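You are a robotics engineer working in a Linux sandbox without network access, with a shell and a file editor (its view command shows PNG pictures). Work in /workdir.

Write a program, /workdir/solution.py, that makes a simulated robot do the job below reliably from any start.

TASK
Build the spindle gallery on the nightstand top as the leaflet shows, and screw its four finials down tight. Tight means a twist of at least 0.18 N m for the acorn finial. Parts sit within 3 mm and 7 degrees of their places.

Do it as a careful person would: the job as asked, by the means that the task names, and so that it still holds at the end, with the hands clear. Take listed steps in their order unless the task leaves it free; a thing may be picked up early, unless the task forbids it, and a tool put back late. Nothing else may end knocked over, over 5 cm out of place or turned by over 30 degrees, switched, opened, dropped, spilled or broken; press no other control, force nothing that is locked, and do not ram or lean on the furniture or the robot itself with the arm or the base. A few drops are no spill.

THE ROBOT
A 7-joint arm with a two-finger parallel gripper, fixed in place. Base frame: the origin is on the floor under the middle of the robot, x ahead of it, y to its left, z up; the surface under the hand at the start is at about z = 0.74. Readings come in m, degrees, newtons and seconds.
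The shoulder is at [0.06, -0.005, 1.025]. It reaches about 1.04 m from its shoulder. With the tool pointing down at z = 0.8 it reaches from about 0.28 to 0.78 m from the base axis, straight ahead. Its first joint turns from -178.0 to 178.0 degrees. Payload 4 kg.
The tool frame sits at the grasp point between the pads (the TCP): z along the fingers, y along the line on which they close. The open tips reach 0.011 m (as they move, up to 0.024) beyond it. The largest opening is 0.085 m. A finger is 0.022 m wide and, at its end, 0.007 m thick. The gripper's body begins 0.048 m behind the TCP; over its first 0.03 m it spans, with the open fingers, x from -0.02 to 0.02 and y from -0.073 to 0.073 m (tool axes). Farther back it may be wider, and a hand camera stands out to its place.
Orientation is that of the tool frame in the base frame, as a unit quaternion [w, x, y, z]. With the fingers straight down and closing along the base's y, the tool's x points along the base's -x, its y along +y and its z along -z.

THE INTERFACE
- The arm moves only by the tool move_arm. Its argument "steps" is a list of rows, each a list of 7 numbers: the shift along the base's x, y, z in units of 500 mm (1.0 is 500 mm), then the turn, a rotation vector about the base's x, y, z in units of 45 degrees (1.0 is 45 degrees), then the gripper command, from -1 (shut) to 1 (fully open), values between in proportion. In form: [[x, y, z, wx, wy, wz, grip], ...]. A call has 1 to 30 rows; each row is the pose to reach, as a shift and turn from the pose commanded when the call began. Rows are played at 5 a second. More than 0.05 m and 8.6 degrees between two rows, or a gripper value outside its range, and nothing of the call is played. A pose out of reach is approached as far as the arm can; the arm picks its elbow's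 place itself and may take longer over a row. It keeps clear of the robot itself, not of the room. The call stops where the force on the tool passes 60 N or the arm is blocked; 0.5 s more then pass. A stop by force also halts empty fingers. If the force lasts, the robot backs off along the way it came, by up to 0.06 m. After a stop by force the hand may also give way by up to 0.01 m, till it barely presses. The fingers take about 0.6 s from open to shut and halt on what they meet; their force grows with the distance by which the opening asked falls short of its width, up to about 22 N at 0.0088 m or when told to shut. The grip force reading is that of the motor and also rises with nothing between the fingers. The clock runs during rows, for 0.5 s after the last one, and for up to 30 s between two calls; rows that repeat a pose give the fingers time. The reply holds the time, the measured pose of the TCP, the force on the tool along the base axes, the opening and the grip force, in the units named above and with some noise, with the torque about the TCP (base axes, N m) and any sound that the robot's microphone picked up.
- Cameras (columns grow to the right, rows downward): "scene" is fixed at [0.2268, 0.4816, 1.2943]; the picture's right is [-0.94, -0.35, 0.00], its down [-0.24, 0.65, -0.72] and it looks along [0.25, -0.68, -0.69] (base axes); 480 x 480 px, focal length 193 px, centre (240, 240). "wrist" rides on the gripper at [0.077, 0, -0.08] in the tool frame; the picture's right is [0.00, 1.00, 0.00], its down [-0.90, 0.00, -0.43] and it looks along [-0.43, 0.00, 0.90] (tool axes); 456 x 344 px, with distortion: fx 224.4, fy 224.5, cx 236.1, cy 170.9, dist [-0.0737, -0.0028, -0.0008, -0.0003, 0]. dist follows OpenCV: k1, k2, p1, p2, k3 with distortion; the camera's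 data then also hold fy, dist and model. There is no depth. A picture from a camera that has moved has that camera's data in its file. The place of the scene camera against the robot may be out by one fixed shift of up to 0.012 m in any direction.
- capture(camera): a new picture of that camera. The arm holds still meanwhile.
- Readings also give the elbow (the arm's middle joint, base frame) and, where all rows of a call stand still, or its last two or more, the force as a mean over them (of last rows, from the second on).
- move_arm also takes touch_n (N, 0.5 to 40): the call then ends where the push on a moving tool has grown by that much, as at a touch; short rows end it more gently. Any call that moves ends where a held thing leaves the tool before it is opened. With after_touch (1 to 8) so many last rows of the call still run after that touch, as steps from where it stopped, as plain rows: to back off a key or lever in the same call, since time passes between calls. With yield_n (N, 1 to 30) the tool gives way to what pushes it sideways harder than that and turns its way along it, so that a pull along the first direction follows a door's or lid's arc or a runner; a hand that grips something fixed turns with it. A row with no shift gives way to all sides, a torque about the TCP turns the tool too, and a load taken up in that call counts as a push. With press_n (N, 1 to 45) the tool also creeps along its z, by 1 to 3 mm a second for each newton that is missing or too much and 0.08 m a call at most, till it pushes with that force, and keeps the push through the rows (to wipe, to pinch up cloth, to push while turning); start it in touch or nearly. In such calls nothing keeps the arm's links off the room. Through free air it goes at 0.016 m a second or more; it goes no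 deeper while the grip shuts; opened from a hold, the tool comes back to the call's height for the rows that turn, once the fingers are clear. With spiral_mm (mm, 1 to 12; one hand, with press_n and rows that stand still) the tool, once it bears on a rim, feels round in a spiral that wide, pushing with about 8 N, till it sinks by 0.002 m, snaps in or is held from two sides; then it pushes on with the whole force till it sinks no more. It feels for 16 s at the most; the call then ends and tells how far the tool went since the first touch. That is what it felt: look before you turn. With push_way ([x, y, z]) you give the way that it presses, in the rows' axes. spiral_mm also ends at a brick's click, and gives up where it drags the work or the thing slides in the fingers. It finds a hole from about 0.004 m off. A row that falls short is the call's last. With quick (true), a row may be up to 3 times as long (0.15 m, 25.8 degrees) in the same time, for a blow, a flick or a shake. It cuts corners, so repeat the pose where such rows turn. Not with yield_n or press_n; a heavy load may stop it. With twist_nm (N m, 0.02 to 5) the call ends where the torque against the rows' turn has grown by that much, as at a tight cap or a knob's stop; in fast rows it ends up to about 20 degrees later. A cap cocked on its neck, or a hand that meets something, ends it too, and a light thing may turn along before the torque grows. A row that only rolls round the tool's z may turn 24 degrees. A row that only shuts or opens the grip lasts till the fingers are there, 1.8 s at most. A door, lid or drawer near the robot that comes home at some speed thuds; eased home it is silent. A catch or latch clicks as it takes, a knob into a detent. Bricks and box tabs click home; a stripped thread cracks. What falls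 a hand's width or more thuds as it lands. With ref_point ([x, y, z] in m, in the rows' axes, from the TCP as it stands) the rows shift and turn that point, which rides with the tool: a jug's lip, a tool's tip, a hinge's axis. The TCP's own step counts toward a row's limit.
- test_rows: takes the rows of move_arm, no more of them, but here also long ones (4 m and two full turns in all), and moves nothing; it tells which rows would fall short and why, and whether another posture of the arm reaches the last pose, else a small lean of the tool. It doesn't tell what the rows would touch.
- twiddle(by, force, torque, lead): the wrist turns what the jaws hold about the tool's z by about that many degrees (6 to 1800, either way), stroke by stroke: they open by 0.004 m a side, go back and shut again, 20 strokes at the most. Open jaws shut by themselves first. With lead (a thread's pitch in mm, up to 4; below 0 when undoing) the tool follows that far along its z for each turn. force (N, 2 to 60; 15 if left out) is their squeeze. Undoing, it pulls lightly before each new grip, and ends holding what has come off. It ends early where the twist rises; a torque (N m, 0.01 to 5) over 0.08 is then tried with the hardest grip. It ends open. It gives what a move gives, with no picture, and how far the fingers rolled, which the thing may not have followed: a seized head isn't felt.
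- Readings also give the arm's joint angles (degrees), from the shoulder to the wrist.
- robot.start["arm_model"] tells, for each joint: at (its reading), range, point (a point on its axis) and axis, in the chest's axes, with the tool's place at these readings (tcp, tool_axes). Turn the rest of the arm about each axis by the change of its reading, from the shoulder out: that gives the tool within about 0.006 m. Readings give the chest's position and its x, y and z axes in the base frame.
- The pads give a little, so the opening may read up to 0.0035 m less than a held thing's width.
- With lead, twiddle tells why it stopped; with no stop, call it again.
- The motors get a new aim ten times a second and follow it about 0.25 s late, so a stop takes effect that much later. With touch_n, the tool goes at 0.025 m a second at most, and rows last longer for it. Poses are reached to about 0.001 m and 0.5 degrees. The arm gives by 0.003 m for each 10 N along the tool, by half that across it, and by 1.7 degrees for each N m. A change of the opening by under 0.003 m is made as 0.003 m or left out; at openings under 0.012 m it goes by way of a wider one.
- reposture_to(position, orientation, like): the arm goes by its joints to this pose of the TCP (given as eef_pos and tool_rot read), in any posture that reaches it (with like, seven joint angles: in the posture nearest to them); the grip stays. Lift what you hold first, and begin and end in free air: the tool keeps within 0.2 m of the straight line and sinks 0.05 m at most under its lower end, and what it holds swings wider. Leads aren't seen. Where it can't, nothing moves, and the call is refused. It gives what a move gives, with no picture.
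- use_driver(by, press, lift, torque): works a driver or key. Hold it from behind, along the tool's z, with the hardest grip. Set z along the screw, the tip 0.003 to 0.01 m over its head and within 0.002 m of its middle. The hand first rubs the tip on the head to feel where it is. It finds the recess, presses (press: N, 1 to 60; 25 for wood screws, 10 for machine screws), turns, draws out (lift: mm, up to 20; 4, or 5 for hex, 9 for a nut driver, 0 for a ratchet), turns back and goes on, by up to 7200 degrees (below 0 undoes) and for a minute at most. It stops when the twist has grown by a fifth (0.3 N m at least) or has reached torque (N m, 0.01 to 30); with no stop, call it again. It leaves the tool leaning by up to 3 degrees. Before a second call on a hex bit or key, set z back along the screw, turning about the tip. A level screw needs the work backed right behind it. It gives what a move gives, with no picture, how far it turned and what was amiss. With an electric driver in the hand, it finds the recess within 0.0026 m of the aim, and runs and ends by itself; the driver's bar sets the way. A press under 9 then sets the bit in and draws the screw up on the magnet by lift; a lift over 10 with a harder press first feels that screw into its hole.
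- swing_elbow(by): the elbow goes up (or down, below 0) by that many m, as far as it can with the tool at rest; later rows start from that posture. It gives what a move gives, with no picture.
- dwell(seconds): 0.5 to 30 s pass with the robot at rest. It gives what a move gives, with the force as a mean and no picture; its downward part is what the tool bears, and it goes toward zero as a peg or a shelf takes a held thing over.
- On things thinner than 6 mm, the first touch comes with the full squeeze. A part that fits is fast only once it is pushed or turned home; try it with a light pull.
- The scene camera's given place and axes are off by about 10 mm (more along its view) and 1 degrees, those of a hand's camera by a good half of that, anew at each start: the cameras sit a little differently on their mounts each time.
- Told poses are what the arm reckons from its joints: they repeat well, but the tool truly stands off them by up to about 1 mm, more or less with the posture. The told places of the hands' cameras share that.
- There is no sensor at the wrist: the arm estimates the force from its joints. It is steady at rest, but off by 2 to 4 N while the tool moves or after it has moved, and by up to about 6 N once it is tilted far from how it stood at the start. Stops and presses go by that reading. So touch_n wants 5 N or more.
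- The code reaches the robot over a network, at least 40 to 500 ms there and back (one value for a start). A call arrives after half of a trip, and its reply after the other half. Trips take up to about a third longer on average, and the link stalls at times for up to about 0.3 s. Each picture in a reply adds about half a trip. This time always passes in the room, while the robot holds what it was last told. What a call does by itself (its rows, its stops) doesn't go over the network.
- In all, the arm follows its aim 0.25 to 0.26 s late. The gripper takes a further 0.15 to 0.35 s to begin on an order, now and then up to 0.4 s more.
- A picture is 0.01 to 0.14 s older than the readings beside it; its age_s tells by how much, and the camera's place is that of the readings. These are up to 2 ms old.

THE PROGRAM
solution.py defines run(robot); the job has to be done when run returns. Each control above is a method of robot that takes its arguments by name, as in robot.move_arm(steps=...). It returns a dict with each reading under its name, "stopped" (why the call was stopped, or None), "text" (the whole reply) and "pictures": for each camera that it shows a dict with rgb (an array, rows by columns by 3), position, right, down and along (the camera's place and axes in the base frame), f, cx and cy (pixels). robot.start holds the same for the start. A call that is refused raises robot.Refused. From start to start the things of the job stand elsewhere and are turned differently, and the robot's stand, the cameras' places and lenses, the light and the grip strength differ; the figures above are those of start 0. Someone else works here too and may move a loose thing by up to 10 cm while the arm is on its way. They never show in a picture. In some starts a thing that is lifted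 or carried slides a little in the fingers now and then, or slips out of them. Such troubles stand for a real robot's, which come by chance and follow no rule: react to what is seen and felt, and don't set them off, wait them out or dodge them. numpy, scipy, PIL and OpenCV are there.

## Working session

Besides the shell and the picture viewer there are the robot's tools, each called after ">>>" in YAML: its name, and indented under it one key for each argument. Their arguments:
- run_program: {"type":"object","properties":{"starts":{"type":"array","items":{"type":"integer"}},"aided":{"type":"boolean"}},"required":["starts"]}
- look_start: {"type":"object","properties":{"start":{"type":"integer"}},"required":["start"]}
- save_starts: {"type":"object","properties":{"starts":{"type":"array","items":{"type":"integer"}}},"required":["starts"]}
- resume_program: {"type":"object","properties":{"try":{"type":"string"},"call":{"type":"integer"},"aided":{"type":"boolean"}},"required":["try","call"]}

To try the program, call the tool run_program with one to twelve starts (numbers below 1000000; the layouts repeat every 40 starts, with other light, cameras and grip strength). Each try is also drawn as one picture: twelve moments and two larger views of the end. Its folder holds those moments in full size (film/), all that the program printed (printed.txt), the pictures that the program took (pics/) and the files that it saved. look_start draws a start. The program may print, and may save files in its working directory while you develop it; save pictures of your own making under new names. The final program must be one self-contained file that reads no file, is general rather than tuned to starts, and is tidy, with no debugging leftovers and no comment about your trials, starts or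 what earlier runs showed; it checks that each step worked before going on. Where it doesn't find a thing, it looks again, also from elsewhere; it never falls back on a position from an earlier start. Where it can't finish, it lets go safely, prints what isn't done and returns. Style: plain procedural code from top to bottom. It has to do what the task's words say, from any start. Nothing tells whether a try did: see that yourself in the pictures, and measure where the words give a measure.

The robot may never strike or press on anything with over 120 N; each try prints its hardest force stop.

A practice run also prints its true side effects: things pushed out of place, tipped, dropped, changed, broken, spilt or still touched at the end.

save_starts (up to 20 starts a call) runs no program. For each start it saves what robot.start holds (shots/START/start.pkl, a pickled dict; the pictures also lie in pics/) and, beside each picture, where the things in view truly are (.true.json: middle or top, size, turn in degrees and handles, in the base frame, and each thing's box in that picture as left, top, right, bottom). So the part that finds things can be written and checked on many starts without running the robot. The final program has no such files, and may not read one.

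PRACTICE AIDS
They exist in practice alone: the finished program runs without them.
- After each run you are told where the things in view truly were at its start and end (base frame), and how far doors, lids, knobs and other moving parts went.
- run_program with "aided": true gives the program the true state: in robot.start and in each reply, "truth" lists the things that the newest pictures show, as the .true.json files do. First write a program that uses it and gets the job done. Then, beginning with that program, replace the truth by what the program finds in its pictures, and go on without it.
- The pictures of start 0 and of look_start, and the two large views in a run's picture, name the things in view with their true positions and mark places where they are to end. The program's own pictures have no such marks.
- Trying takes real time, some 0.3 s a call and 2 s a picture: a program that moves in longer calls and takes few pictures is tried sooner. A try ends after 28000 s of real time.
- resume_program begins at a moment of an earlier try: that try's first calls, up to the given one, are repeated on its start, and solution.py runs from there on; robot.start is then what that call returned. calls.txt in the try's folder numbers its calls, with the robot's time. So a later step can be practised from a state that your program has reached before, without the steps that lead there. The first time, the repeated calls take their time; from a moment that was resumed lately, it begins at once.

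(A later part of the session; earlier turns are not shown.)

```bash
cd /workdir; ls src dev | head -80; wc -l src/*; ls runs | tail -30
```

```text
dev:
ba.py
base.py
build.py
cal.pkl
col.py
collect.py
drop.py
e40.py
e41.py
e42.py
e43.py
ends.py
geo.py
lay.py
lint.py
logm.py
m_scene_0.png
m_scene_10.png
m_wrist_0.png
m_wrist_10.png
mk.py
mkr.sh
mont.py
motion0.py
o.png
o2.png
off.py
or0.png
or1.png
ortho.py
pc.py
quick.py
r1.py
r2.py
r3.py
r4.py
r5.py
r6.py
r7.py
railcases.pkl
rr.py
s.sh
slip.py
src_v1
src_v2
src_v2b
src_v3
src_v4
src_v5
src_v6
src_v7
stats.py
sub.py
t1.py
t10.py
t11.py
t12.py
t13.py
t14.py
t15.py
t16.py
t17.py
t18.py
t19.py
t2.py
t20.py
t21.py
t22.py
t23.py
t24.py
t25.py
t26.py
t27.py
t3.py
t4.py
t40.py
t41.py
t42.py
t5.py
  222 src/10_head.py
  184 src/20_motion.py
  290 src/30_vision.py
  109 src/35_map.py
  140 src/36_stray.py
  140 src/38_plan.py
  656 src/40_steps.py
 1741 total
049_start68
050_start104
050_start114
050_start115
050_start116
050_start117
050_start118
050_start119
050_start120
050_start121
050_start122
050_start95
050_start97
051_start104
052_start104
053_start116
054_start114
055_start117
056_start123
056_start124
056_start125
056_start126
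056_start127
056_start128
056_start129
056_start130
056_start131
056_start132
056_start133
056_start134
```

```bash
cd /workdir; cat src/10_head* src/20_motion*
```

```text
"""Builds the spindle gallery on the nightstand top and screws its four finials tight.

Lengths are in metres and angles in degrees, in the robot's base frame.
"""
import math
from contextlib import suppress
from functools import partial
from itertools import chain, islice, product
from types import SimpleNamespace

import cv2
import numpy as np
from scipy.optimize import least_squares
from scipy.spatial.transform import Rotation

FULL_OPEN = 0.085
CAMERA_PLACE = np.array([0.077, 0.0, -0.08])
CAMERA_TILT = 25.5
CAMERA_AXES = Rotation.from_euler("ZX", [90.0, -CAMERA_TILT], degrees=True).as_matrix()
WRIST_BOXES = [((0.035, -0.018, -0.125), (0.1, 0.018, -0.072)), ((0.035, -0.05, -0.18), (0.088, 0.05, -0.13)),
               ((-0.06, -0.02, -0.125), (-0.035, 0.02, -0.07)), ((-0.048, -0.048, -0.36), (0.048, 0.048, -0.12))]
UP = np.array([0.0, 0.0, 1.0])

# Boxes as length, width and height; turned parts as (height, radius) along their outline.
BOXES = {"top": (0.310, 0.184, 0.018), "rack": (0.136, 0.136, 0.018), "leaflet": (0.42, 0.193, 0.265),
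         "long rail": (0.292, 0.022, 0.016), "short rail": (0.166, 0.022, 0.016)}
PROFILES = {"post": [(0.0, 0.0108), (0.050, 0.0108)],
            "spindle": [(0.0, 0.003), (0.0065, 0.0065), (0.0565, 0.0065), (0.063, 0.003)],
            "finial": [(0.0, 0.0102), (0.008, 0.0122), (0.012, 0.013), (0.016, 0.0128), (0.020, 0.0117),
                       (0.024, 0.0095), (0.027, 0.007), (0.0295, 0.0038), (0.031, 0.0005)]}
MIDDLES = {"post": 0.025, "spindle": 0.0315, "long rail": 0.008, "short rail": 0.008, "finial": 0.012}
COUNTS = {"post": 4, "spindle": 9, "long rail": 1, "short rail": 2, "finial": 4}

# Places on the nightstand top, in its own frame, and heights over the bench.
RODS = [(-0.135, 0.072), (0.135, 0.072), (-0.135, -0.072), (0.135, -0.072)]
HOLES = [(x, 0.072) for x in (-0.09, -0.045, 0.0, 0.045, 0.09)] + [(x, y) for x in (-0.135, 0.135) for y in (0.024, -0.024)]
RACK_HOLES = [(x, y) for x in (-0.045, 0.0, 0.045) for y in (-0.045, 0.0, 0.045)]
TOP_FACE, POST_TOP, RAIL_TOP, ROD_TIP = 0.018, 0.068, 0.084, 0.094
TENON = 0.0065

# The leaflet's steps in their order: part, place, yaw and height. A short rail's x points to its notched end.
STEPS = [SimpleNamespace(kind=kind, xy=xy, yaw=yaw, height=height) for kind, places, yaw, height in (
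    ("post", RODS, 0.0, TOP_FACE),
    ("spindle", HOLES, 0.0, TOP_FACE - TENON),
    ("long rail", [(0.0, 0.072)], 0.0, POST_TOP),
    ("short rail", [(-0.135, 0.0), (0.135, 0.0)], 90.0, POST_TOP),
    ("finial", RODS, 0.0, RAIL_TOP)) for xy in places]

# For each part: its width, how high it is gripped, and how far above its seat it meets the rod's tip or the hole's rim.
WIDTHS = {"post": 0.0216, "spindle": 0.013, "long rail": 0.022, "short rail": 0.022, "finial": 0.026}
GRIP_HEIGHTS = {"post": 0.035, "spindle": 0.0435, "long rail": 0.0165, "short rail": 0.0165, "finial": 0.017}
ENTRIES = {"post": ROD_TIP - TOP_FACE, "spindle": TENON, "long rail": ROD_TIP - POST_TOP, "short rail": ROD_TIP - POST_TOP,
           "finial": ROD_TIP - RAIL_TOP}

# Where a part's hole for the rod opens, along it and above its underside; and how far aslant the hand may hold the part.
ROD_HOLES = {"post": (0.0, 0.05), "long rail": (0.135, 0.008), "short rail": (0.072, 0.016)}
STEEPEST = {"post": 45, "spindle": 45, "long rail": 15, "short rail": 15, "finial": 0}

S = SimpleNamespace()


class Trouble(Exception):
    """A step did not work out."""


# ---------------------------------------------------------------- geometry

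def wrap(angle):
    return (angle + 180.0) % 360.0 - 180.0


def heading(v):
    return math.degrees(math.atan2(v[1], v[0]))


def unit(angle):
    return np.array([math.cos(math.radians(angle)), math.sin(math.radians(angle)), 0.0])


def spun(angle):
    return np.c_[unit(angle), unit(angle + 90.0), UP]


def flat(v):
    return np.linalg.norm(np.asarray(v)[..., :2], axis=-1)


def thing(kind, xy, yaw=0.0, height=0.0):
    """A thing whose underside's middle stands at xy, so high over the bench."""
    return SimpleNamespace(kind=kind, pos=np.array([xy[0], xy[1], S.bench + height]), rot=spun(yaw), hole=None, stray=False)


def lying(kind, xy, yaw=0.0, height=0.0):
    """A turned part on its side, with its middle over xy and its upper end toward yaw."""
    part = thing(kind, xy[:2] - MIDDLES[kind] * unit(yaw)[:2], yaw, height + WIDTHS[kind] / 2)
    part.rot, part.stray = np.c_[-UP, unit(yaw + 90.0), unit(yaw)], True
    return part


def tipped(kind, xy, yaw=0.0, height=0.0, angle=90.0):
    """A rail that is turned about its length by an angle, with its middle over xy."""
    part = thing(kind, xy, yaw, height)
    part.rot, part.stray = Rotation.from_euler("ZX", [yaw, angle], degrees=True).as_matrix(), True
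    part.pos += (part.pos[2] - cloud(part)[:, 2].min()) * UP - MIDDLES[kind] * part.rot[:, 2] * [1, 1, 0]
    return part


def leaning(rail, rise):
    """A rail as it would rest with one end on the ground, and the end toward its x so much higher than the other."""
    angle = math.asin(rail.rot[2, 0]) - math.asin(rise / BOXES[rail.kind][0])
    rot = Rotation.from_rotvec(angle * unit(yaw_of(rail) + 90.0)).as_matrix()
    part = carried(rail, middle(rail) - rot @ middle(rail), rot)
    foot = min(cloud(part), key=lambda point: point[2])
    part.pos, part.stray = part.pos + (S.bench + ground(foot) - foot[2]) * UP, True
    return part


def upright(part):
    return part.rot[2, 2] > 0.75


def lies(part):
    return part.kind in PROFILES and not upright(part)


def middle(part):
    return part.pos + MIDDLES.get(part.kind, 0.0) * part.rot[:, 2]


def yaw_of(part):
    return heading(part.rot[:, 2 if lies(part) else 0])


def move(part, shift, turn):
    """Shifts a thing along the bench, and turns it about the plumb line through its middle."""
    part.pos = middle(part) + spun(turn) @ (part.pos - middle(part)) + [shift[0], shift[1], 0.0]
    part.rot = spun(turn) @ part.rot


def at(part, xy, z=0.0):
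    """Base-frame places of points given in a thing's own frame."""
    xy = np.asarray(xy, float)
    return part.pos + xy @ part.rot[:, :2].T + z * part.rot[:, 2]


def goal_of(step):
    return thing(step.kind, at(S.top, step.xy), yaw_of(S.top) + step.yaw, step.height)


def carried(part, pos, rot):
    """A thing given in a frame, as it stands when that frame has this place and these axes."""
    return SimpleNamespace(kind=part.kind, pos=pos + rot @ part.pos, rot=rot @ part.rot, hole=None, stray=False)


def relative(part, pos, rot):
    """The inverse of carried."""
    return carried(part, -rot.T @ pos, rot.T)


def cloud(part):
    """Points that span a thing's convex hull. The long rail is half as high at its lapped ends."""
    if part.kind in BOXES:
        length, width, height = BOXES[part.kind]
        levels = [(length, 0.0), (length, height)]
        if part.kind == "long rail":
            levels = [(length, 0.0), (length, height / 2), (length - 2 * width, height)]
        local = np.array([(x * size, y * width, z) for x in (-0.5, 0.5) for y in (-0.5, 0.5) for size, z in levels])
    else:
        local = np.array([r * unit(a) + z * UP for z, r in PROFILES[part.kind] for a in range(0, 360, 10)])
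    return part.pos + local @ part.rot.T


def girth(held):
    """The width of a held thing between the fingers."""
    return np.ptp(cloud(held)[:, 1])


def skin(part):
    """Points all over what a hand from above can meet of a thing. The leaflet stands like a roof."""
    if part.kind not in BOXES:
        return cloud(part)
    length, width, height = BOXES[part.kind]
    x, y = np.meshgrid(*[np.linspace(-size / 2, size / 2, int(size / 0.005) + 2) for size in (length, width)])
    z = height * (1 - 2 * np.abs(y) / width) if part.kind == "leaflet" else np.full_like(x, height)
    local = np.c_[x.ravel(), y.ravel(), z.ravel()]
    if part.kind == "top":
        local = np.vstack([local, [(*rod, z) for rod in RODS for z in np.linspace(TOP_FACE, ROD_TIP, 12)]])
    return part.pos + local @ part.rot.T


def gap(points, boxes):
    """The least distance from the points to any of the boxes; below zero inside one."""
    beyond = np.maximum(boxes[:, None, 0] - points, points - boxes[:, None, 1])
    return (np.linalg.norm(np.maximum(beyond, 0), axis=2) + np.minimum(beyond.max(axis=2), 0)).min(initial=1.0)


def room(p, rot, width, points, held=None):
    """How far the hand at a pose, with what it holds, stays from these points."""
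    boxes = [*hand_boxes(width), *WRIST_BOXES] + ([(cloud(held).min(axis=0), cloud(held).max(axis=0))] if held else [])
    return gap((points[flat(points - p) < 0.24] - p) @ rot, np.array(boxes))


def lowest(p, rot):
    """How low the wrist and its camera hang at a pose."""
    return p[2] + (np.array(WRIST_BOXES) * rot[2]).min(axis=1).sum(axis=1).min()


def hand_boxes(width):
    """The gripper at an opening, as (lower corner, upper corner) boxes in the tool frame."""
    tip, half = finger_reach(width), width / 2
    finger = [((-0.011, half, tip - 0.02), (0.011, half + 0.008, tip)),
              ((-0.012, half, tip - 0.04), (0.012, half + 0.016, tip - 0.02)),
              ((-0.014, half, tip - 0.05), (0.014, half + 0.034, tip - 0.04)),
              ((-0.02, min(half, 0.013), -0.075), (0.02, half + 0.034, tip - 0.048))]
    mirrored = [((a[0], -b[1], a[2]), (b[0], -a[1], b[2])) for a, b in finger]
    body = [((-x, -y, -0.14), (x, y, z)) for x, y, z in ((0.02, 0.03, -0.048), (0.02, 0.07, -0.06), (0.038, 0.04, -0.078))]
    return np.array(finger + mirrored + body)


def finger_reach(width):
    """How far the fingertips stand out beyond the grasp point."""
    return math.sqrt(0.0572 ** 2 - (width / 2 - 0.0015) ** 2) - 0.0322 + 0.0035 * width / FULL_OPEN


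# ---------------------------------------------------------------- the arm

def orientation(yaw, pitch=0.0, roll=0.0):
    """Fingers down with the camera on the side of yaw; pitch swings the fingertips to that side."""
    return Rotation.from_euler("ZYX", [yaw, -pitch, 180.0 + roll], degrees=True).as_matrix()


def note(reply):
    w, x, y, z = reply["tool_rot"]
    S.reply, S.rot, S.pos = reply, Rotation.from_quat([x, y, z, w]).as_matrix(), np.array(reply["eef_pos"]) + S.bias


def wake(robot):
    S.robot, S.bias, S.mount, S.bench = robot, np.zeros(3), np.zeros(6), 0.74
    S.top = S.rack = S.leaflet = S.held = S.taken = None
    S.loose, S.built, S.tight, S.offsets, S.misses, S.dropped = [], [], [], [], [], []
    S.clutter, S.margin, S.shaken = np.zeros((601, 601), np.uint8), 0.0005, False
    note(robot.start)
    S.aim, S.aim_rot, S.width = S.pos, S.rot, FULL_OPEN
    model = robot.start["arm_model"]
    joints = np.array(model["point"])
    S.shoulder = np.array(robot.start["chest position"]) + [joints[0, 0], joints[0, 1], joints[1, 2]]
    S.upper, S.fore = np.linalg.norm(joints[3] - joints[1]), np.linalg.norm(joints[5] - joints[3])
    S.hand = np.linalg.norm(np.array(model["tcp"]) - joints[5])
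    S.reach = S.upper + S.fore - 0.008


def azimuth(p):
    return heading(np.asarray(p)[:2] - S.shoulder[:2])


def radius(p):
    return flat(np.asarray(p)[..., :2] - S.shoulder[:2])


def reachable(p, rot):
    wrist = p - S.hand * rot[:, 2] - S.shoulder
    span = np.linalg.norm(wrist)
    if not 0.262 < span < S.reach or rot[2, 2] > -0.3 or abs(polar(p, rot)[3]) > 160:
        return False
    out = unit(heading(wrist))
    rise = math.asin(wrist[2] / span) + math.acos((S.upper ** 2 + span ** 2 - S.fore ** 2) / (2 * S.upper * span))
    forearm = (wrist - S.upper * (out * math.cos(rise) + UP * math.sin(rise))) / S.fore
    return np.cross(forearm, rot[:, 2]) @ np.cross(UP, out) > 0.17 and forearm @ rot[:, 2] > -0.28


def rod_reach():
    """How far out a rod may stand for the upright hand to bring a finial over it."""
    return math.sqrt(S.reach ** 2 - (S.bench + ROD_TIP + 0.045 + S.hand - S.shoulder[2]) ** 2)


def note_fall(kind):
    """A part that has fallen may lie any way up, and may have knocked spindles over."""
    S.dropped, S.shaken = S.dropped + [kind], S.shaken or kind != "post"


def play(poses, **options):
    """Runs through the poses. Returns whether the last one was reached."""
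    grip = float(np.clip(2 * S.width / FULL_OPEN - 1, -1, 1))
    while poses:
        count = 1
        while count < min(30, len(poses)) and np.trace(poses[count][1] @ S.aim_rot.T) > -0.3:
            count += 1
        batch, poses = poses[:count], poses[count:]
        rows = [[*((p - S.aim) / 0.5), *(Rotation.from_matrix(rot @ S.aim_rot.T).as_rotvec(degrees=True) / 45), grip]
                for p, rot in batch]
        note(S.robot.move_arm(steps=np.array(rows).tolist(), **options))
        S.aim, S.aim_rot = batch[-1]
        lost = S.held and ("left the tool" in (S.reply["stopped"] or "") or S.reply["opening"] < girth(S.held) / 2)
        if lost or S.reply["stopped"] or np.linalg.norm(S.pos - S.aim) > 0.004:
            S.aim, S.aim_rot = S.pos, S.rot
            if lost:
                log("LOST", S.held.kind, S.pos * 1000, S.reply["opening"], S.reply["clock"])
                kind, S.held = S.held.kind, None
                note_fall(kind)
                raise Trouble(f"a {kind} slipped out of the fingers")
            return False
        S.aim = S.aim + 0.3 * (S.pos - S.aim)
        S.aim_rot = between(S.aim_rot, S.rot, 0.3)
    return True


def between(first, last, share):
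    return Rotation.from_rotvec(share * Rotation.from_matrix(last @ first.T).as_rotvec()).as_matrix() @ first


def glide(p, rot=None, step=0.015, **options):
    """Moves in a straight line. Returns whether it got there."""
    rot = S.aim_rot if rot is None else rot
    turn = math.degrees(Rotation.from_matrix(rot @ S.aim_rot.T).magnitude())
    count = max(math.ceil(np.linalg.norm(p - S.aim) / step), math.ceil(turn / 5), 1)
    shares = np.arange(1, count + 1) / count
    return play([(S.aim + share * (p - S.aim), between(S.aim_rot, rot, share)) for share in shares], **options)


def settle(p, rot):
    """Goes to a pose close by as exactly as the arm can."""
    glide(p, rot)
    for _ in range(3):
        if flat(S.pos - p) < 0.00045:
            break
        glide(S.aim + (p - S.pos) * [1, 1, 0], rot)


def set_opening(width):
    S.width = width
    play([(S.aim, S.aim_rot)] * 2)


def polar(p, rot, spin=0.0):
    """A pose as radius, azimuth and height, with yaw from the radial line, pitch and roll."""
    yaw, pitch, roll = Rotation.from_matrix(rot).as_euler("ZYX", degrees=True)
    return np.array([radius(p), azimuth(p), p[2], spin + wrap(yaw - azimuth(p) - spin), -pitch, wrap(roll - 180.0)])


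def pose_of(key):
    """The inverse of polar; a pose beyond the arm's reach is drawn in."""
    p, rot = S.shoulder * [1, 1, 0] + key[0] * unit(key[1]) + key[2] * UP, orientation(key[1] + key[3], key[4], key[5])
    wrist = p - S.hand * rot[:, 2] - S.shoulder
    excess = flat(wrist) - math.sqrt((S.reach - 0.0002) ** 2 - wrist[2] ** 2)
    return p - max(excess, 0.0) * unit(heading(wrist)), rot


def route(p, rot, height, limit):
    """Poses up to a height, round the shoulder within a radius, and down to the goal."""
    first, last = polar(S.aim, S.aim_rot, np.clip(S.reply["joint angles"][6], -90, 90)), polar(p, rot)
    keys = np.array([first, first, first, last, last, last])
    keys[1:5, 2] = np.maximum(keys[1:5, 2], height)
    keys[2:4, 0] = np.minimum(keys[2:4, 0], limit)
    for key in keys[1:5]:
        while np.abs(key[4:]).max() > 3 and not reachable(*pose_of(key)):
            key[4:] *= 0.9
    poses = []
    for a, b in zip(keys, keys[1:]):
        d = b - a
        shift = math.hypot(d[0], d[2], max(a[0], b[0]) * math.radians(d[1]))
        count = math.ceil(max(shift / 0.035, math.hypot(d[1] + d[3], d[4], d[5]) / 7.0))
        poses += [pose_of(a + d * (i + 1) / count) for i in range(count)]
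    return poses or [(p, rot)]


def unwind():
    """Rises high over the bench, and there sets the arm's joints straight."""
    log("unwind", S.reply["joint angles"], polar(S.pos, S.rot))
    side, level = azimuth(S.pos), S.bench + 0.38
    for turn in (0, -20, 20, 0, -40, 40, 0, -20, 20):
        play(route(*pose_of([0.48, side, level, np.clip(S.reply["joint angles"][6], -120, 120), 0, 0]), level, 0.48))
        if S.pos[2] > level - 0.08:
            p, rot = pose_of([0.5, side + turn, level, 0, 0, 0])
            x, y, z, w = Rotation.from_matrix(rot).as_quat()
            straight = [side + turn, 25, 0, 55, 0, 100, 0]
            with suppress(S.robot.Refused):
                note(S.robot.reposture_to(position=p.tolist(), orientation=[w, x, y, z], like=straight))
                S.aim, S.aim_rot = S.pos, S.rot
                log("unwound", S.reply["joint angles"], polar(S.pos, S.rot))
                return


def travel(p, rot, height=None):
    """Goes to a pose by a route that clears the work and the leaflet."""
    points = skin(S.leaflet)[::3] if S.leaflet else np.zeros((0, 3))
    height = height or S.bench + 0.185
    for attempt in range(3):
        if attempt or abs(S.reply["joint angles"][0] - azimuth(S.pos)) > 95 or S.reply["joint angles"][5] < 0:
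            unwind()
        ends = min(room(*pose, S.reply["opening"], points, S.held) for pose in ((p, rot), (S.aim, S.aim_rot)))
        for level, limit in [(height, limit) for limit in (1.0, 0.6, 0.52, 0.44, 0.36)] + [(S.bench + 0.36, 0.5)]:
            poses = route(p, rot, level, limit)
            if all(room(*pose, S.reply["opening"], points, S.held) > min(ends - 0.002, 0.02) for pose in poses):
                break
        if play(poses + poses[-1:] * 2) or not S.reply["stopped"] and np.linalg.norm(S.pos - p) < 0.012 and glide(p, rot):
            return
        log("travel stopped", S.reply["stopped"], (S.pos - p) * 1000, S.reply["joint angles"], [l for l in S.reply["text"].split("\n") if "reach" in l])
        if S.reply["stopped"] and "robot's body" not in S.reply["stopped"]:
            break
    raise Trouble("the arm was stopped on its way")


def view_pose(target, distance, yaw, pitch, above=0.0):
    """The pose from which a target shows so many degrees above the middle of the picture."""
    rot, lean = orientation(yaw, pitch), math.radians(CAMERA_TILT - above)
    return target - rot @ (distance * np.array([-math.sin(lean), 0.0, math.cos(lean)]) + CAMERA_PLACE), rot
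```

```bash
cd /workdir; cat src/40_steps*  | head -330
```

```text
# ---------------------------------------------------------------- finding everything

def find_top():
    """Finds the nightstand top, and measures the camera's mount on its holes."""
    for turn in (20, 55, -15, 90, -50, 38, 3, 73, -85, 125, 20, 55):
        S.mount = np.zeros(6)
        travel(*pose_of([0.5, turn, S.bench + 0.33, 0, 30, 0]))
        wide = look()
        top, sightings = spot_top(wide), []
        for yaw, pitch in ((0, 25), (-75, 0), (-150, 0), (0, 0), (75, 0), (150, 0), (40, 15)) if top else ():
            p, rot = view_pose(at(top, (0, 0), TOP_FACE), 0.26 if pitch else 0.24, azimuth(top.pos) + yaw, pitch, 10)
            if reachable(p, rot):
                travel(p, rot, max(p[2], S.bench + 0.185))
                pic = look()
                seen = sight_holes(pic, top)
                if seen:
                    sightings.append((pic, seen))
                    adjust_mount(sightings, top)
        if len(sightings) >= 4:
            seen = sight_holes(wide, top)
            error = adjust_mount(sightings + [(wide, seen)] * bool(seen), top)
        if len(sightings) >= 4 and error < 0.3:
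            log("mount", S.mount * 1000, error, S.bench)
            learn_bench_tint([pic for pic, _ in sightings], top)
            S.top, S.home, S.map_middle = top, top.pos, top.pos
            return
    raise Trouble("the nightstand top was not found")


def close_views(target):
    """Pictures of a place from up to three sides."""
    pics, points = [], obstacles()
    for distance, (yaw, pitch) in product((0.2, 0.26), ((-80, -5), (80, -5), (0, 45), (0, 5), (-35, 30), (35, 30))):
        p, rot = view_pose(target, distance, azimuth(target) + yaw, pitch, 8)
        if len(pics) < 3 and reachable(p, rot) and room(p, rot, FULL_OPEN, points) > 0.02:
            S.width = FULL_OPEN
            travel(p, rot)
            pics.append(look())
    return pics


def survey():
    """Looks the bench over; where parts are missing, again from other places and from closer."""
    S.width = S.width if S.held else FULL_OPEN
    for least, shift, outer, inner in ((0.45, 0, 0.52, 0.36), (0.33, 12, 0.58, 0.41), (0.22, -12, 0.46, 0.32)):
        side = azimuth(S.top.pos) + shift
        keys = [[outer, side + turn, S.bench + 0.33, 0, 32, 0] for turn in range(50, -76, -25)]
        keys += [[inner, side + turn, S.bench + 0.31, 0, 12, 0] for turn in range(-70, 36, 35)]
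        pics = []
        for key in keys:
            travel(*pose_of(key), key[2])
            pics.append(look())
        map_bench(pics)
        if S.rack and S.leaflet:
            if shift and not S.held:
                pics += close_views(S.top.pos) + close_views(S.rack.pos)
            take_stock(pics, least)
            log("survey", {kind: missing(kind) for kind in COUNTS})
            if not any(missing(kind) for kind in COUNTS):
                if not S.clutter.any():
                    map_clutter(pics)
                return
    if not (S.rack and S.leaflet):
        raise Trouble("the rack or the leaflet was not found")


def inspect(stray):
    """Looks at a stray part from close by. Returns it as it shows there."""
    S.loose = [other for other in S.loose if other is not stray]
    pics = close_views(middle(stray))
    score, part = best_posture(stray.kind, middle(stray), yaw_of(stray), [(pic, likeness(pic, stray.kind)) for pic in pics])
    log("inspect", part.kind, middle(part) * 1000, yaw_of(part), score, "lying" * bool(lies(part)), len(pics))
    if score < 0.3:
        S.misses.append(middle(stray))
        raise Trouble(f"a {part.kind} is not where it seemed to be")
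    S.loose.append(part)
    part.stray = not orderly(part, pics) or part.kind in BOXES and part.kind in S.dropped
    return part


def sight(part, pics, span=10, most=0.001, least=0.6):
    """Corrects a thing's place from pictures if it shows well there. Returns whether it did."""
    pos, rot, pic = part.pos, part.rot, pics[-1]
    quality, doubt = fit(part, pics, span)
    if part.kind in ("top", "rack") and quality >= least:
        holes = at(part, HOLES if part is S.top else RACK_HOLES, TOP_FACE)
        holes = holes[(sample(hidden(pic, part), project(pic, holes[None]), 1.0)[0] == 0) & (flat(holes - pic.tool_pos) < 0.11)]
        shifts = [found - hole for hole in holes for found in [dot(pic, hole, 0.004)] if found is not None]
        if shifts:
            part.pos, doubt = part.pos + np.median(shifts, axis=0), 0.0
    log("sight", part.kind, quality, doubt * 1000, (part.pos - pos)[:2] * 1000, wrap(yaw_of(part) - heading(rot[:, 0])))
    if quality < least or doubt > most:
        part.pos, part.rot = pos, rot
        return False
    return True


def find_notch(rail):
    """Looks at a short rail from beside it, and sets its x toward its notched end. Returns whether the notch showed."""
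    evidence, S.width = 0.0, FULL_OPEN
    for p, rot in islice(side_views(rail), 8):
        travel(p, rot)
        pic = look()
        if sight(rail, [pic], 6, 0.002):
            side = 0.011 * np.sign((camera(pic)[0] - rail.pos) @ rail.rot[:, 1])
            spots = [[at(rail, (end * x, side), z) for x in (0.067, 0.072, 0.077) for z in (0.002, 0.004)] for end in (1, -1)]
            pixels = project(pic, np.array(spots))
            red = tints(pic, pixels)[0].mean(axis=1)
            log("notch", polar(p, rot), red, sample(hidden(pic, rail), pixels, 1.0).max())
            if not sample(hidden(pic, rail), pixels, 1.0).any():
                evidence += red[1] - red[0]
        if abs(evidence) > 0.12:
            break
    move(rail, (0.0, 0.0), 180 * (evidence < 0))
    return abs(evidence) > 0.08


# ---------------------------------------------------------------- handling

def hover(p, rot, low, high):
    """The highest pose within reach between these heights over p."""
    return next((p + up * UP for up in np.arange(high, low, -0.005) if reachable(p + up * UP, rot)), p + low * UP), rot


def sink(z, step=0.001, **options):
    """Moves straight up or down to a height. Returns whether it got there."""
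    return glide(np.r_[S.aim[:2], z], step=step, **options)


def too_high(goal):
    """Presses on a placed part with the fingertips. Returns how far it stands above its seat; below zero if it is not there."""
    S.width = 0.012 if goal.kind == "post" else 0.0
    excesses = []
    for x in {"long rail": (-0.1, 0.1), "short rail": (-0.04, 0.04)}.get(goal.kind, (0.0,)):
        point = at(goal, (x, 0.0), cloud(goal)[:, 2].max() - goal.pos[2])
        for pitch in range(0, 41, 5):
            rot = orientation(azimuth(point), pitch)
            p = point - rot @ [-0.008 * (pitch > 0), 0.0, finger_reach(S.width) - 0.0012]
            if reachable(p + 0.04 * UP, rot):
                break
        travel(p + 0.04 * UP, rot, p[2] + 0.04)
        sink(p[2] + 0.008, 0.004, touch_n=8) and sink(p[2] - 0.008, touch_n=10 if goal.kind in BOXES else 6)
        excesses.append(S.pos[2] - p[2])
        log("height", excesses[-1] * 1000, S.reply["stopped"], S.reply["wrist_force"])
        sink(S.aim[2] + 0.02, 0.01)
    return max(excesses, key=abs)


def straighten(spindle):
    """Closes the fingers loosely round a spindle from two sides, which rights it if it leans in its hole."""
    points = obstacles()
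    points = points[flat(points - spindle.pos) > 0.01]
    for turn in (45, 135):
        yaws = sorted(yaw_of(spindle) + turn + np.array([0, 180]), key=lambda yaw: abs(wrap(yaw - azimuth(spindle.pos))))
        for width, height, pitch, yaw in product((0.064, 0.052, 0.04, 0.03), (0.03, 0.04, 0.05), (0, 10, 20, 30, -15, 40), yaws):
            rot = orientation(yaw, pitch)
            p, above = spindle.pos + np.outer((height, 0.1), UP) - 0.017 * rot[:, 2]
            if reachable(p, rot) and reachable(above, rot) and min(room(p, rot, w, points) for w in (width, 0.017)) > 0.002:
                S.width = width
                travel(above, rot, above[2] if flat(S.pos - p) < 0.06 else None)
                if glide(p, rot, 0.004, touch_n=6):
                    set_opening(0.017)
                log("straighten", width, height, polar(p, rot), (S.pos - p) * 1000, S.reply["opening"])
                S.width = max(S.width, 0.028)
                sink(above[2], 0.008)
                break


def in_its_hole(spindle):
    """Rights a spindle, and feels whether it then stands in its hole."""
    straighten(spindle)
    return abs(too_high(spindle)) < 0.003


def clasp(part, held, way):
    """Comes down over a part and grips it. For a lying part, the fingertips first feel for the ground."""
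    p, rot = tool_for(held, part, way.spin, way.roll)
    S.taken = part
    settle(p + 0.035 * UP, rot)
    if not glide(p + 0.003 * lies(part) * UP, rot, 0.004, touch_n=7) and S.pos[2] > p[2] + 0.003:
        log("blocked", (S.pos - p) * 1000, S.reply["stopped"], S.reply["wrist_force"], vars(way))
        sink(S.aim[2] + 0.04, 0.01)
        raise Trouble(f"something is in the way at a {part.kind}")
    if lies(part):
        rise = 0.001 - (finger_reach(girth(held)) - finger_reach(way.width)) * rot[2, 2]
        sink(p[2] - rise - 0.005, touch_n=6)
        log("ground", (S.pos - p + rise * UP) * 1000, S.reply["stopped"], S.reply["wrist_force"])
        p[2] = np.clip(S.pos[2] + rise, p[2] - 0.002, p[2] + 0.003)
    settle(p, rot)
    set_opening(0.0)
    S.loose = [other for other in S.loose if other is not part]
    log("gripped", part.kind, way.free, way.spin, way.roll, way.width, S.reply["opening"], (S.pos - p) * 1000, polar(p, rot), S.reply["clock"])
    if abs(S.reply["opening"] - girth(held) + 0.0005) > 0.003:
        let_go(way.width)
        S.misses.append(middle(part))
        raise Trouble(f"the grip missed a {part.kind}")
    S.held = held
    held.pos = held.pos + (p - S.pos) @ S.rot * [1, 0, 1]


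def take(part, held, way):
    """Looks at a part from just above, grips it and lifts it."""
    S.width = way.width
    travel(*hover(*tool_for(held, part, way.spin, way.roll), 0.04, 0.075))
    if not part.stray and not sight(S.rack if part.hole else part, [look()], least=0.45):
        part.stray = not part.hole
        raise Trouble(f"a {part.kind} is not where it was")
    for other in S.loose:
        other.pos = racked(other.hole).pos if other.hole else other.pos
    clasp(part, held, way)
    if upright(part) and not check_held(look()) and not part.stray:
        let_go(way.width)
        raise Trouble(f"a {part.kind} was gripped at the wrong place")
    p = S.aim
    sink(p[2] + 0.012, 0.004)
    glide(*hover(p, S.aim_rot, 0.04, 0.075))


def check_held(pic):
    """Corrects where the held part sits in the fingers, from its hole. Returns False if a rail's hole fails to show."""
    part, rail = carried(S.held, pic.tool_pos, pic.tool_rot), S.held.kind in BOXES
    if part.kind not in ROD_HOLES:
        return True
    along, height = ROD_HOLES[part.kind]
    hole = at(part, (np.sign(S.held.rot[0, 0]) * along, 0.0), height)
    for shift in (0.0, 0.006, -0.006, 0.012, -0.012, 0.018, -0.018) if rail else (0.0,):
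        found = dot(pic, hole + shift * part.rot[:, 0], 0.0033, 0.004, part.rot)
        if found is not None:
            log("in hand", (found - hole) @ pic.tool_rot * 1000, S.held.pos * 1000, project(pic, hole))
            S.held.pos = S.held.pos + (found - hole) @ pic.tool_rot * [1, not rail, 1]
            return True
    log("in hand", None, S.held.pos * 1000, project(pic, hole))
    return not rail or project(pic, hole)[1] < 28


def let_go(width):
    """Opens the fingers and rises. From a rail that stands on an edge they first draw back level, which tips it over."""
    if on_edge(S.aim_rot):
        width, S.held = girth(S.held) + 0.003, None
        set_opening(width)
        glide(S.aim + 0.0016 * UP - 0.005 * unit(heading(S.aim_rot[:, 2])), step=0.001)
        glide(S.aim - 0.013 * unit(heading(S.aim_rot[:, 2])), step=0.001)
    S.held = None
    set_opening(width)
    glide(*hover(S.aim, S.aim_rot, 0.02, 0.05), step=0.008)


def put_down(place):
    """Sets the held part down on the bench or in the rack. A finial may have turned in the fingers, so it counts as stray."""
    way = best_way(S.held, place, 0.012, obstacles())
    if way is None:
        raise Trouble(f"a place for a {place.kind} is out of reach")
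    p, rot = tool_for(S.held, place, way.spin)
    travel(*hover(p, rot, 0.015, 0.035))
    if place.hole:
        sight(S.rack, [look()])
        place = racked(place.hole)
        feel_in("spindle", tool_for(S.held, place, way.spin)[0] - 0.002 * UP, rot)
    else:
        sink(p[2] + 0.008, 0.004, touch_n=7)
        sink(p[2] - 0.008, touch_n=5)
    log("put down", place.kind, place.hole, (S.pos - p) * 1000, polar(p, rot), way.free, S.reply["stopped"])
    let_go(way.width)
    S.loose.append(place)
    if place.hole:
        straighten(place)
    else:
        move(place, (0.0, 0.0), way.spin)
        place.stray = place.stray or place.kind == "finial"


def set_down():
    """Sets the held part down at a clear place on the bench."""
    near = thing(S.held.kind, S.top.pos)
    postures = (thing, lying if near.kind in PROFILES else tipped)
    for place in chain(*[free_places(near, posture, (0, 45, 90, 135), 16) for posture in postures]):
        way = best_way(S.held, place, 0.02, obstacles())
        if way and way.free > 0.004:
            return put_down(place)


def relocate(part, places):
    """Moves a part to the first of these places that a grip suits. Returns that place, or None."""
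    S.loose = [other for other in S.loose if other is not part]
    for place in places:
        grip = choose_grip(part, place)
        if grip:
            take(part, *grip)
            put_down(place)
            return place
    S.loose.append(part)
    return None


def right_rail(rail):
    """Lays a stray rail at a clear place, and looks for the face with the spindle holes.

    Unless the rail lies on that face, it is tipped a quarter turn toward it. Returns its new place, or None.
    """
    kind, angle = rail.kind, 180 if upright(rail) else 90
    places = islice(free_places(rail, thing if upright(rail) else tipped, TURNS), 60)
    rail = relocate(rail, (place for place in places if any(side_views(place))))
    if rail is None:
        return None
    S.width = FULL_OPEN
    travel(*next(side_views(rail)))
    pic = look()
    sight(rail, [pic], 6, 0.002)
    postures = [tipped(kind, middle(rail), yaw_of(rail) + turn, 0.0, angle) for turn in (0, 180)]
    facing, averted = sorted(postures, key=lambda posture: (camera(pic)[0] - posture.pos) @ posture.rot[:, 2])
    holes = at(facing, [(x, 0.0) for x in ((-0.045, 0.0, 0.045) if kind == "long rail" else (-0.024, 0.024))])
    shown = any(dot(pic, hole, 0.004, 0.005, facing.rot) is not None for hole in holes)
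    log("underside", angle, shown)
    if upright(rail) and not shown:
        return rail
    vars(rail).update(vars(facing if shown else averted))
    return relocate(rail, islice(free_places(rail, partial(tipped, angle=angle - 42), TURNS), 120))


def set_aside(part, goal):
    """Moves a part to where it can be taken to its goal. A lying one is stood up, or first laid where that can be done.

    Returns its new place, or None if there was no way.
    """
    if not choose_grip(part, part):
        return None
    if part.kind in BOXES and part.stray:
        return right_rail(part)
```

```bash
cd /workdir; cat src/40_steps*  | tail -n +331
```

```text
    if upright(part):
        return relocate(part, stands(part, goal))
    S.loose = [other for other in S.loose if other is not part]
    places, cramped = list(stands(part, goal)), may_lean(part)
    beds = list(islice(free_places(part, lying, TURNS, 20), 120))
    handy = (bed for bed in beds if any(choose_grip(bed, place) for place in places[:9]))
    spare = beds[:12] if cramped or ground(middle(part)) else []
    return relocate(part, chain([] if cramped else places, islice(handy, 8), spare))


def pull_top(cost):
    """Pulls the top a short way by a bare rod's tip, to where the cost of its place is least. Returns whether it did."""
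    others = np.vstack([cloud(part) if part.kind in PROFILES else skin(part) for part in [S.rack, S.leaflet, *S.loose]])
    others = others[flat(others - S.top.pos) < 0.26]
    least, farthest = min(beside(S.top, others), 0.006) - 0.0005, max(flat(S.top.pos - S.home), 0.045)
    tips = [at(S.top, step.xy, ROD_TIP) for step in STEPS if step.kind == "finial" and step not in S.built]
    pulls = []
    for tip, size, way in product(tips, (0.008, 0.016, 0.024, 0.032), range(0, 360, 15)):
        arm, pull = (tip - S.top.pos) * [1, 1, 0], size * unit(way)
        turn = np.cross(arm, pull)[2] / (0.096 ** 2 + arm @ arm)
        moved = thing("top", S.top.pos + pull - turn * np.cross(UP, arm), yaw_of(S.top) + math.degrees(turn))
        if radius(tip) < rod_reach() and flat(moved.pos - S.home) < farthest and beside(moved, others) > least:
            pulls.append((cost(moved) + 0.15 * flat(moved.pos - S.home) + 0.02 * abs(turn), tip, pull, moved))
    _, tip, pull, moved = min(pulls, key=lambda choice: choice[0], default=(0, None, None, S.top))
    if cost(moved) > cost(S.top) - 0.001:
        return False
    log("pull", cost(S.top), cost(moved), pull * 1000)
    yaw = min((heading(pull) + 90, heading(pull) - 90), key=lambda a: abs(wrap(a - azimuth(tip))))
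    p, rot = tip + 0.018 * UP, orientation(yaw)
    S.width = 0.022
    travel(*hover(p, rot, 0.02, 0.05))
    if glide(p, rot, 0.003, touch_n=6):
        set_opening(0.0)
        glide(p + pull, rot, 0.002, touch_n=25)
        log("pulled", (S.pos - p) * 1000, S.reply["stopped"], S.reply["wrist_force"], S.reply["opening"])
        S.top.pos, S.top.rot = moved.pos, moved.rot
    let_go(0.022)
    survey()
    return True


def make_room(part):
    """Clears the way for the fingers round a part, by moving a neighbour or else the top. Returns whether anything was moved."""
    for other in [other for other in S.loose if other is not part and not other.hole and not other.stray]:
        if flat(skin(other) - middle(part)).min() < 0.06:
            if set_aside(other, goal_of(next(step for step in STEPS if step.kind == other.kind))):
                return True
    hemmed = not part.hole and not over(S.top, middle(part)) and beside(S.top, skin(part)) < 0.012
    return hemmed and pull_top(lambda top: -min(beside(top, skin(part)), 0.022))


def drag(part):
    """Sets the shut fingertips on a stray part that no grip suits, and draws it toward the open. Returns whether it did."""
    points, heights = obstacles(part), cloud(part)[:, 2]
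    crest = np.r_[middle(part)[:2], heights.max()]
    near = points[(points[:, 2] > heights.min() + 0.004) & (points[:, 2] < crest[2] + 0.06) & (flat(points - crest) < 0.2)]
    pulls = sorted((0.03 * unit(way) for way in range(0, 360, 15)),
                   key=lambda pull: 0.2 * radius(crest + pull) - flat(near - crest - pull).min(initial=0.05))
    for pitch, pull, turn, back in product((0, 15, -15, 30, -30), pulls[:5], (0, 180, 90, -90), (0.2, 0.0, -0.2)):
        rot = orientation(heading(pull) + turn, pitch)
        p = crest - back * pull - finger_reach(0.0) * rot[:, 2]
        if all(reachable(q, rot) and room(q, rot, 0.0, points) > 0.001 for q in (p, p + pull, p + 0.02 * UP, p + 0.05 * UP)):
            S.width = 0.0
            travel(p + 0.05 * UP, rot)
            sink(p[2] + 0.008, 0.004, touch_n=7) and sink(p[2] - 0.01, touch_n=6)
            log("drag", part.kind, heading(pull), pitch, turn, back, (S.pos - p) * 1000, S.reply["stopped"])
            glide(S.aim + pull - 0.001 * UP, step=0.002, touch_n=15)
            log("dragged", (S.pos - p) * 1000, S.reply["stopped"], S.reply["wrist_force"])
            sink(S.aim[2] + 0.05, 0.008)
            move(part, pull / 2, 0.0)
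            return True
    return False


def check_spindles():
    """After something has fallen, makes sure that the spindles that no rail holds yet still stand upright."""
    rails = [goal_of(step) for step in S.built if step.kind in BOXES]
    free = [step for step in S.built if step.kind == "spindle" and not any(over(rail, goal_of(step).pos) for rail in rails)]
    sight(S.top, close_views(S.top.pos), 6)
    fallen = [step for step in free if not in_its_hole(goal_of(step))]
    S.built, S.shaken = [step for step in S.built if step not in fallen], bool(fallen)
    if fallen:
        raise Trouble("a spindle no longer stands in its hole")


def fetch(step):
    """Picks up a part for a step. A stray part waits till last, unless it is on the top or close by it."""
    kind, goal = step.kind, goal_of(step)
    S.margin = 0.0005
    for attempt in range(8):
        parts = sorted((part for part in S.loose if part.kind == kind), key=lambda part: (part.stray, radius(part.pos)))
        if not parts:
            raise Trouble(f"no {kind} is to be found")
        urgent = [part for part in parts if part.stray and over(S.top, middle(part), 0.05)]
        parts = [part for part in urgent if S.margin > 0 or choose_grip(part, part)] or parts
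        for part in (part for part in parts if not part.stray):
            grip = (kind != "short rail" or find_notch(part)) and choose_grip(part, goal, STEEPEST[kind])
            if grip:
                if kind in BOXES and S.shaken:
                    check_spindles()
                return take(part, *grip)
        part = inspect(parts[0]) if parts[0].stray else parts[0]
        if part is not parts[0] and not part.stray or set_aside(part, goal) or make_room(part):
            continue
        if part.stray and attempt < 4 and drag(part):
            continue
        if S.margin < 0:
            break
        S.margin = -0.004
    raise Trouble(f"no grip suits a {kind}")


# ---------------------------------------------------------------- building

PROBES = [(0.0, 0.0)] + [size * unit(a)[:2] for size, apart in ((0.0012, 60), (0.0023, 36)) for a in range(0, 360, apart)]


def line_up(step):
    """Brings the held part over the top and measures the top from there. Returns the way down to the part's place."""
    kind, xy, entry = step.kind, step.xy, ENTRIES[step.kind]
    outward = yaw_of(S.top) + heading(np.sign(xy)) if xy in RODS else None
    way = best_way(S.held, goal_of(step), entry + 0.012, obstacles(), facing=outward)
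    if way is None:
        raise Trouble(f"a {kind}'s place is out of reach")
    above, rot = hover(*tool_for(S.held, goal_of(step), way.spin), entry + 0.012, entry + 0.03)
    eye = (above + rot @ CAMERA_PLACE - S.top.pos) @ S.top.rot
    inset = {"long rail": (0.003, 0.04), "short rail": (0.04, 0.003)}.get(kind, (0.002, 0.002))
    corner = at(S.top, np.sign(eye[:2]) * (np.array(BOXES["top"][:2]) / 2 - inset))
    high = np.r_[(corner - rot @ CAMERA_PLACE)[:2], max(above[2], S.bench + 0.15)]
    back = high - 0.06 * unit(heading(rot[:, 0])) + 0.015 * UP
    pics = []
    for view in (above, high, back) if kind == "spindle" else (high, above, back):
        if view is above or reachable(view, rot) and room(view, rot, S.reply["opening"], obstacles(), S.held) > 0.01:
            travel(view, rot)
            pics.append(look())
            if sight(S.top, pics, most=0.0006):
                check_held(pics[-1])
                glide(np.r_[above[:2], S.aim[2]], rot)
                return way
    raise Trouble("the nightstand top does not show where it was")


def feel_in(kind, p, rot):
    """Feels for the rod or the hole round p until the held part goes on.

    The part may have slid down in the fingers, so where the way in is short, a touch well beside it tells the rim's height.
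    """
    rim, drop = p[2] + ENTRIES[kind], 0.003 if kind == "finial" else 0.004
    for probe in [(0.0, 0.0), (0.0, 0.0065)] * (ENTRIES[kind] < 0.02) + PROBES:
        settle(np.r_[p[:2] + spun(heading(rot[:, 1]) - 90)[:2, :2] @ probe, S.aim[2]], rot)
        sink(rim - (0.0095 if ENTRIES[kind] < 0.02 else 0.006), touch_n=6)
        log("probe", np.array(probe) * 1000, (S.pos - p - ENTRIES[kind] * UP) * 1000, S.reply["stopped"], S.reply["wrist_force"])
        if S.pos[2] < rim - drop:
            return
        rim = max(rim, S.pos[2])
        sink(max(rim + 0.003, S.pos[2] + 0.009), 0.005)
    raise Trouble(f"a {kind} does not go on")


def press_home(kind, p):
    """Slides the held part down its rods to the seat at p; where a rail catches, works it on with small shifts."""
    sink(p[2] + 0.008, 0.003, touch_n=8)
    centre = S.aim
    for shift in PROBES[:7:2] if kind in BOXES else PROBES[:1]:
        glide(np.r_[centre[:2] + 0.6 * np.array(shift), S.aim[2]])
        sink(p[2] - 0.007, touch_n=14 if kind in BOXES else 7)
        log("seated", (S.pos - p) * 1000, S.reply["stopped"], S.reply["wrist_force"])
        if S.pos[2] < p[2] + 0.0018:
            return
        sink(S.aim[2] + 0.002)


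def twist(by, force, torque):
    """Turns what stands between the fingers. Returns whether its twist rose to the torque."""
    note(S.robot.twiddle(by=by, force=force, torque=torque, lead=1.0))
    S.aim, S.aim_rot, S.width = S.pos, S.rot, S.reply["opening"]
    log("twiddle", by, torque, S.pos * 1000, S.reply["stopped"], S.reply["fingers rolled"], S.reply["strokes"])
    return "torque" in (S.reply["stopped"] or "")


def screw_down(seat):
    """Turns the finial down its rod. Returns whether it is proved tight, by a twist that rises again within a few degrees.

    The fingers may slide on it before the highest torque, so the proof steps down toward the one that is asked.
    """
    S.held = None
    for _ in range(2):
        for by in (900, 900, 500):
            if twist(by, 15, 0.25):
                break
        for torque in (0.25, 0.23, 0.21, 0.2, 0.2, 0.19):
            settle(seat, S.aim_rot)
            if twist(45, 22, torque) and S.reply["fingers rolled"] < 20:
                return True
    return False


def draw_near():
    """Pulls the top closer until the upright hand reaches all four rods."""
    for _ in range(6):
        if radius(at(S.top, RODS)).max() < rod_reach():
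            return
        if not pull_top(lambda top: max(radius(at(top, RODS)).max(), rod_reach() - 0.005)):
            break
    raise Trouble("the far rods stay out of reach")


def fasten(step, way):
    """Brings the held part, which is on its rods or in its hole, down to its seat and lets it go."""
    p = tool_for(S.held, goal_of(step), way.spin)[0]
    if step.kind == "finial":
        if screw_down(np.r_[S.aim[:2], p[2]]):
            S.tight.append(step)
        return let_go(S.width)
    if step.kind != "spindle":
        press_home(step.kind, p)
    let_go(way.width)


def put_in(step):
    """Puts the held part in its place. One that slips out right there is left for the check by touch."""
    try:
        way = line_up(step)
        feel_in(step.kind, *tool_for(S.held, goal_of(step), way.spin))
        fasten(step, way)
    except Trouble as trouble:
        log("TROUBLE in put_in", trouble)
        if S.held or flat(S.pos - goal_of(step).pos) > 0.12:
            raise
        print(f"Trouble: {trouble}.")
        sink(S.aim[2] + 0.03, 0.01)


def check(step):
    """Feels whether a part is in its seat. One that stands too high is gripped again, and screwed on or else lifted off."""
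    for attempt in range(3):
        part = goal_of(step)
        excess = too_high(part)
        if part.kind == "spindle" and abs(excess) > 0.0025:
            straighten(part)
            excess = too_high(part)
        if excess < -0.003:
            note_fall(part.kind)
            raise Trouble(f"a {part.kind} is not in its place")
        if excess < 0.0025 and (part.kind != "finial" or step in S.tight or attempt):
            return
        if part.kind in BOXES:
            note_fall(part.kind)
        part.pos[2] += max(excess, 0.0)
        grip = choose_grip(part, goal_of(step), STEEPEST[part.kind])
        if grip is None:
            break
        S.width = grip[1].width
        travel(*hover(*tool_for(grip[0], part, grip[1].spin, grip[1].roll), 0.04, 0.075))
        clasp(part, *grip)
        if part.kind != "finial":
            sink(S.aim[2] + ENTRIES[part.kind] + 0.012, 0.003, touch_n=15)
            break
        fasten(step, grip[1])
    raise Trouble(f"a {step.kind} does not go down to its seat")


def recover(regrip):
    """Looks the bench over after a mishap. A spindle may have stayed in the rack, and a held part may need a new grip."""
    taken, S.taken = S.taken, None
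    if taken and taken.hole and not S.held:
        S.loose = [part for part in S.loose if part.hole != taken.hole]
        if in_its_hole(taken):
            S.loose.append(taken)
    survey()
    if S.held and (regrip or S.shaken and S.held.kind in BOXES):
        set_down()


def build():
    """Does the steps in their order. After a mishap it goes on with the first one that is not done."""
    mishaps, upset = [], False
    while len(S.built) < len(STEPS):
        step = next(step for step in STEPS if step not in S.built)
        attempt = mishaps.count(step)
        if attempt == 10:
            raise Trouble(f"a {step.kind} could not be put in its place")
        log("STEP", step.kind, step.xy, attempt, S.reply["clock"])
        try:
            if upset:
                recover(attempt % 2 == 0)
            if not S.held:
                if step.kind == "finial":
                    draw_near()
                fetch(step)
            put_in(step)
            check(step)
            S.built.append(step)
            S.taken, upset = None, False
        except Exception as trouble:
            log("TROUBLE", trouble, "" if isinstance(trouble, Trouble) else traceback.format_exc())
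            print(f"Trouble: {trouble}.")
            mishaps.append(step)
            upset = True


def withdraw():
    """Sets down what is still held, and takes the hand clear."""
    try:
        if S.held:
            set_down()
        travel(*pose_of([0.4, azimuth(S.pos), S.bench + 0.33, 0, 0, 0]))
    except Exception as trouble:
        print(f"Trouble: {trouble}.")


def run(robot):
    wake(robot)
    try:
        find_top()
        survey()
        build()
    except Exception as trouble:
        log("STOPPED", traceback.format_exc())
        print(f"Stopped: {trouble}.")
    withdraw()
    for step in STEPS:
        if step not in S.built:
            print(f"Not done: the {step.kind} at {step.xy} on the top.")
        elif step.kind == "finial" and step not in S.tight:
            print(f"Not proved tight: the finial at {step.xy} on the top.")
```

```bash
cd /workdir; cat dev/s.sh; dev/s.sh 056_start126 "INJECT|LOST|TROUBLE|truth|inspect|in hand|put down|drag|row 1|unwind|travel" | cut -c1-220 | tail -60
```

```text
#!/bin/bash
# s.sh run pattern : grep in all logs of a run
for d in /workdir/runs/$1_start*; do echo "== ${d##*_}"; grep -E "$2" $d/log.txt | sed -E 's/stopped in row [0-9]+: //; s/the twist at the wrist rose to the torque asked for/TWIST/' | cut -c1-${3:-150}; done
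== start*grep: /workdir/runs/056_start126_start*/log.txt: No such file or directory
```

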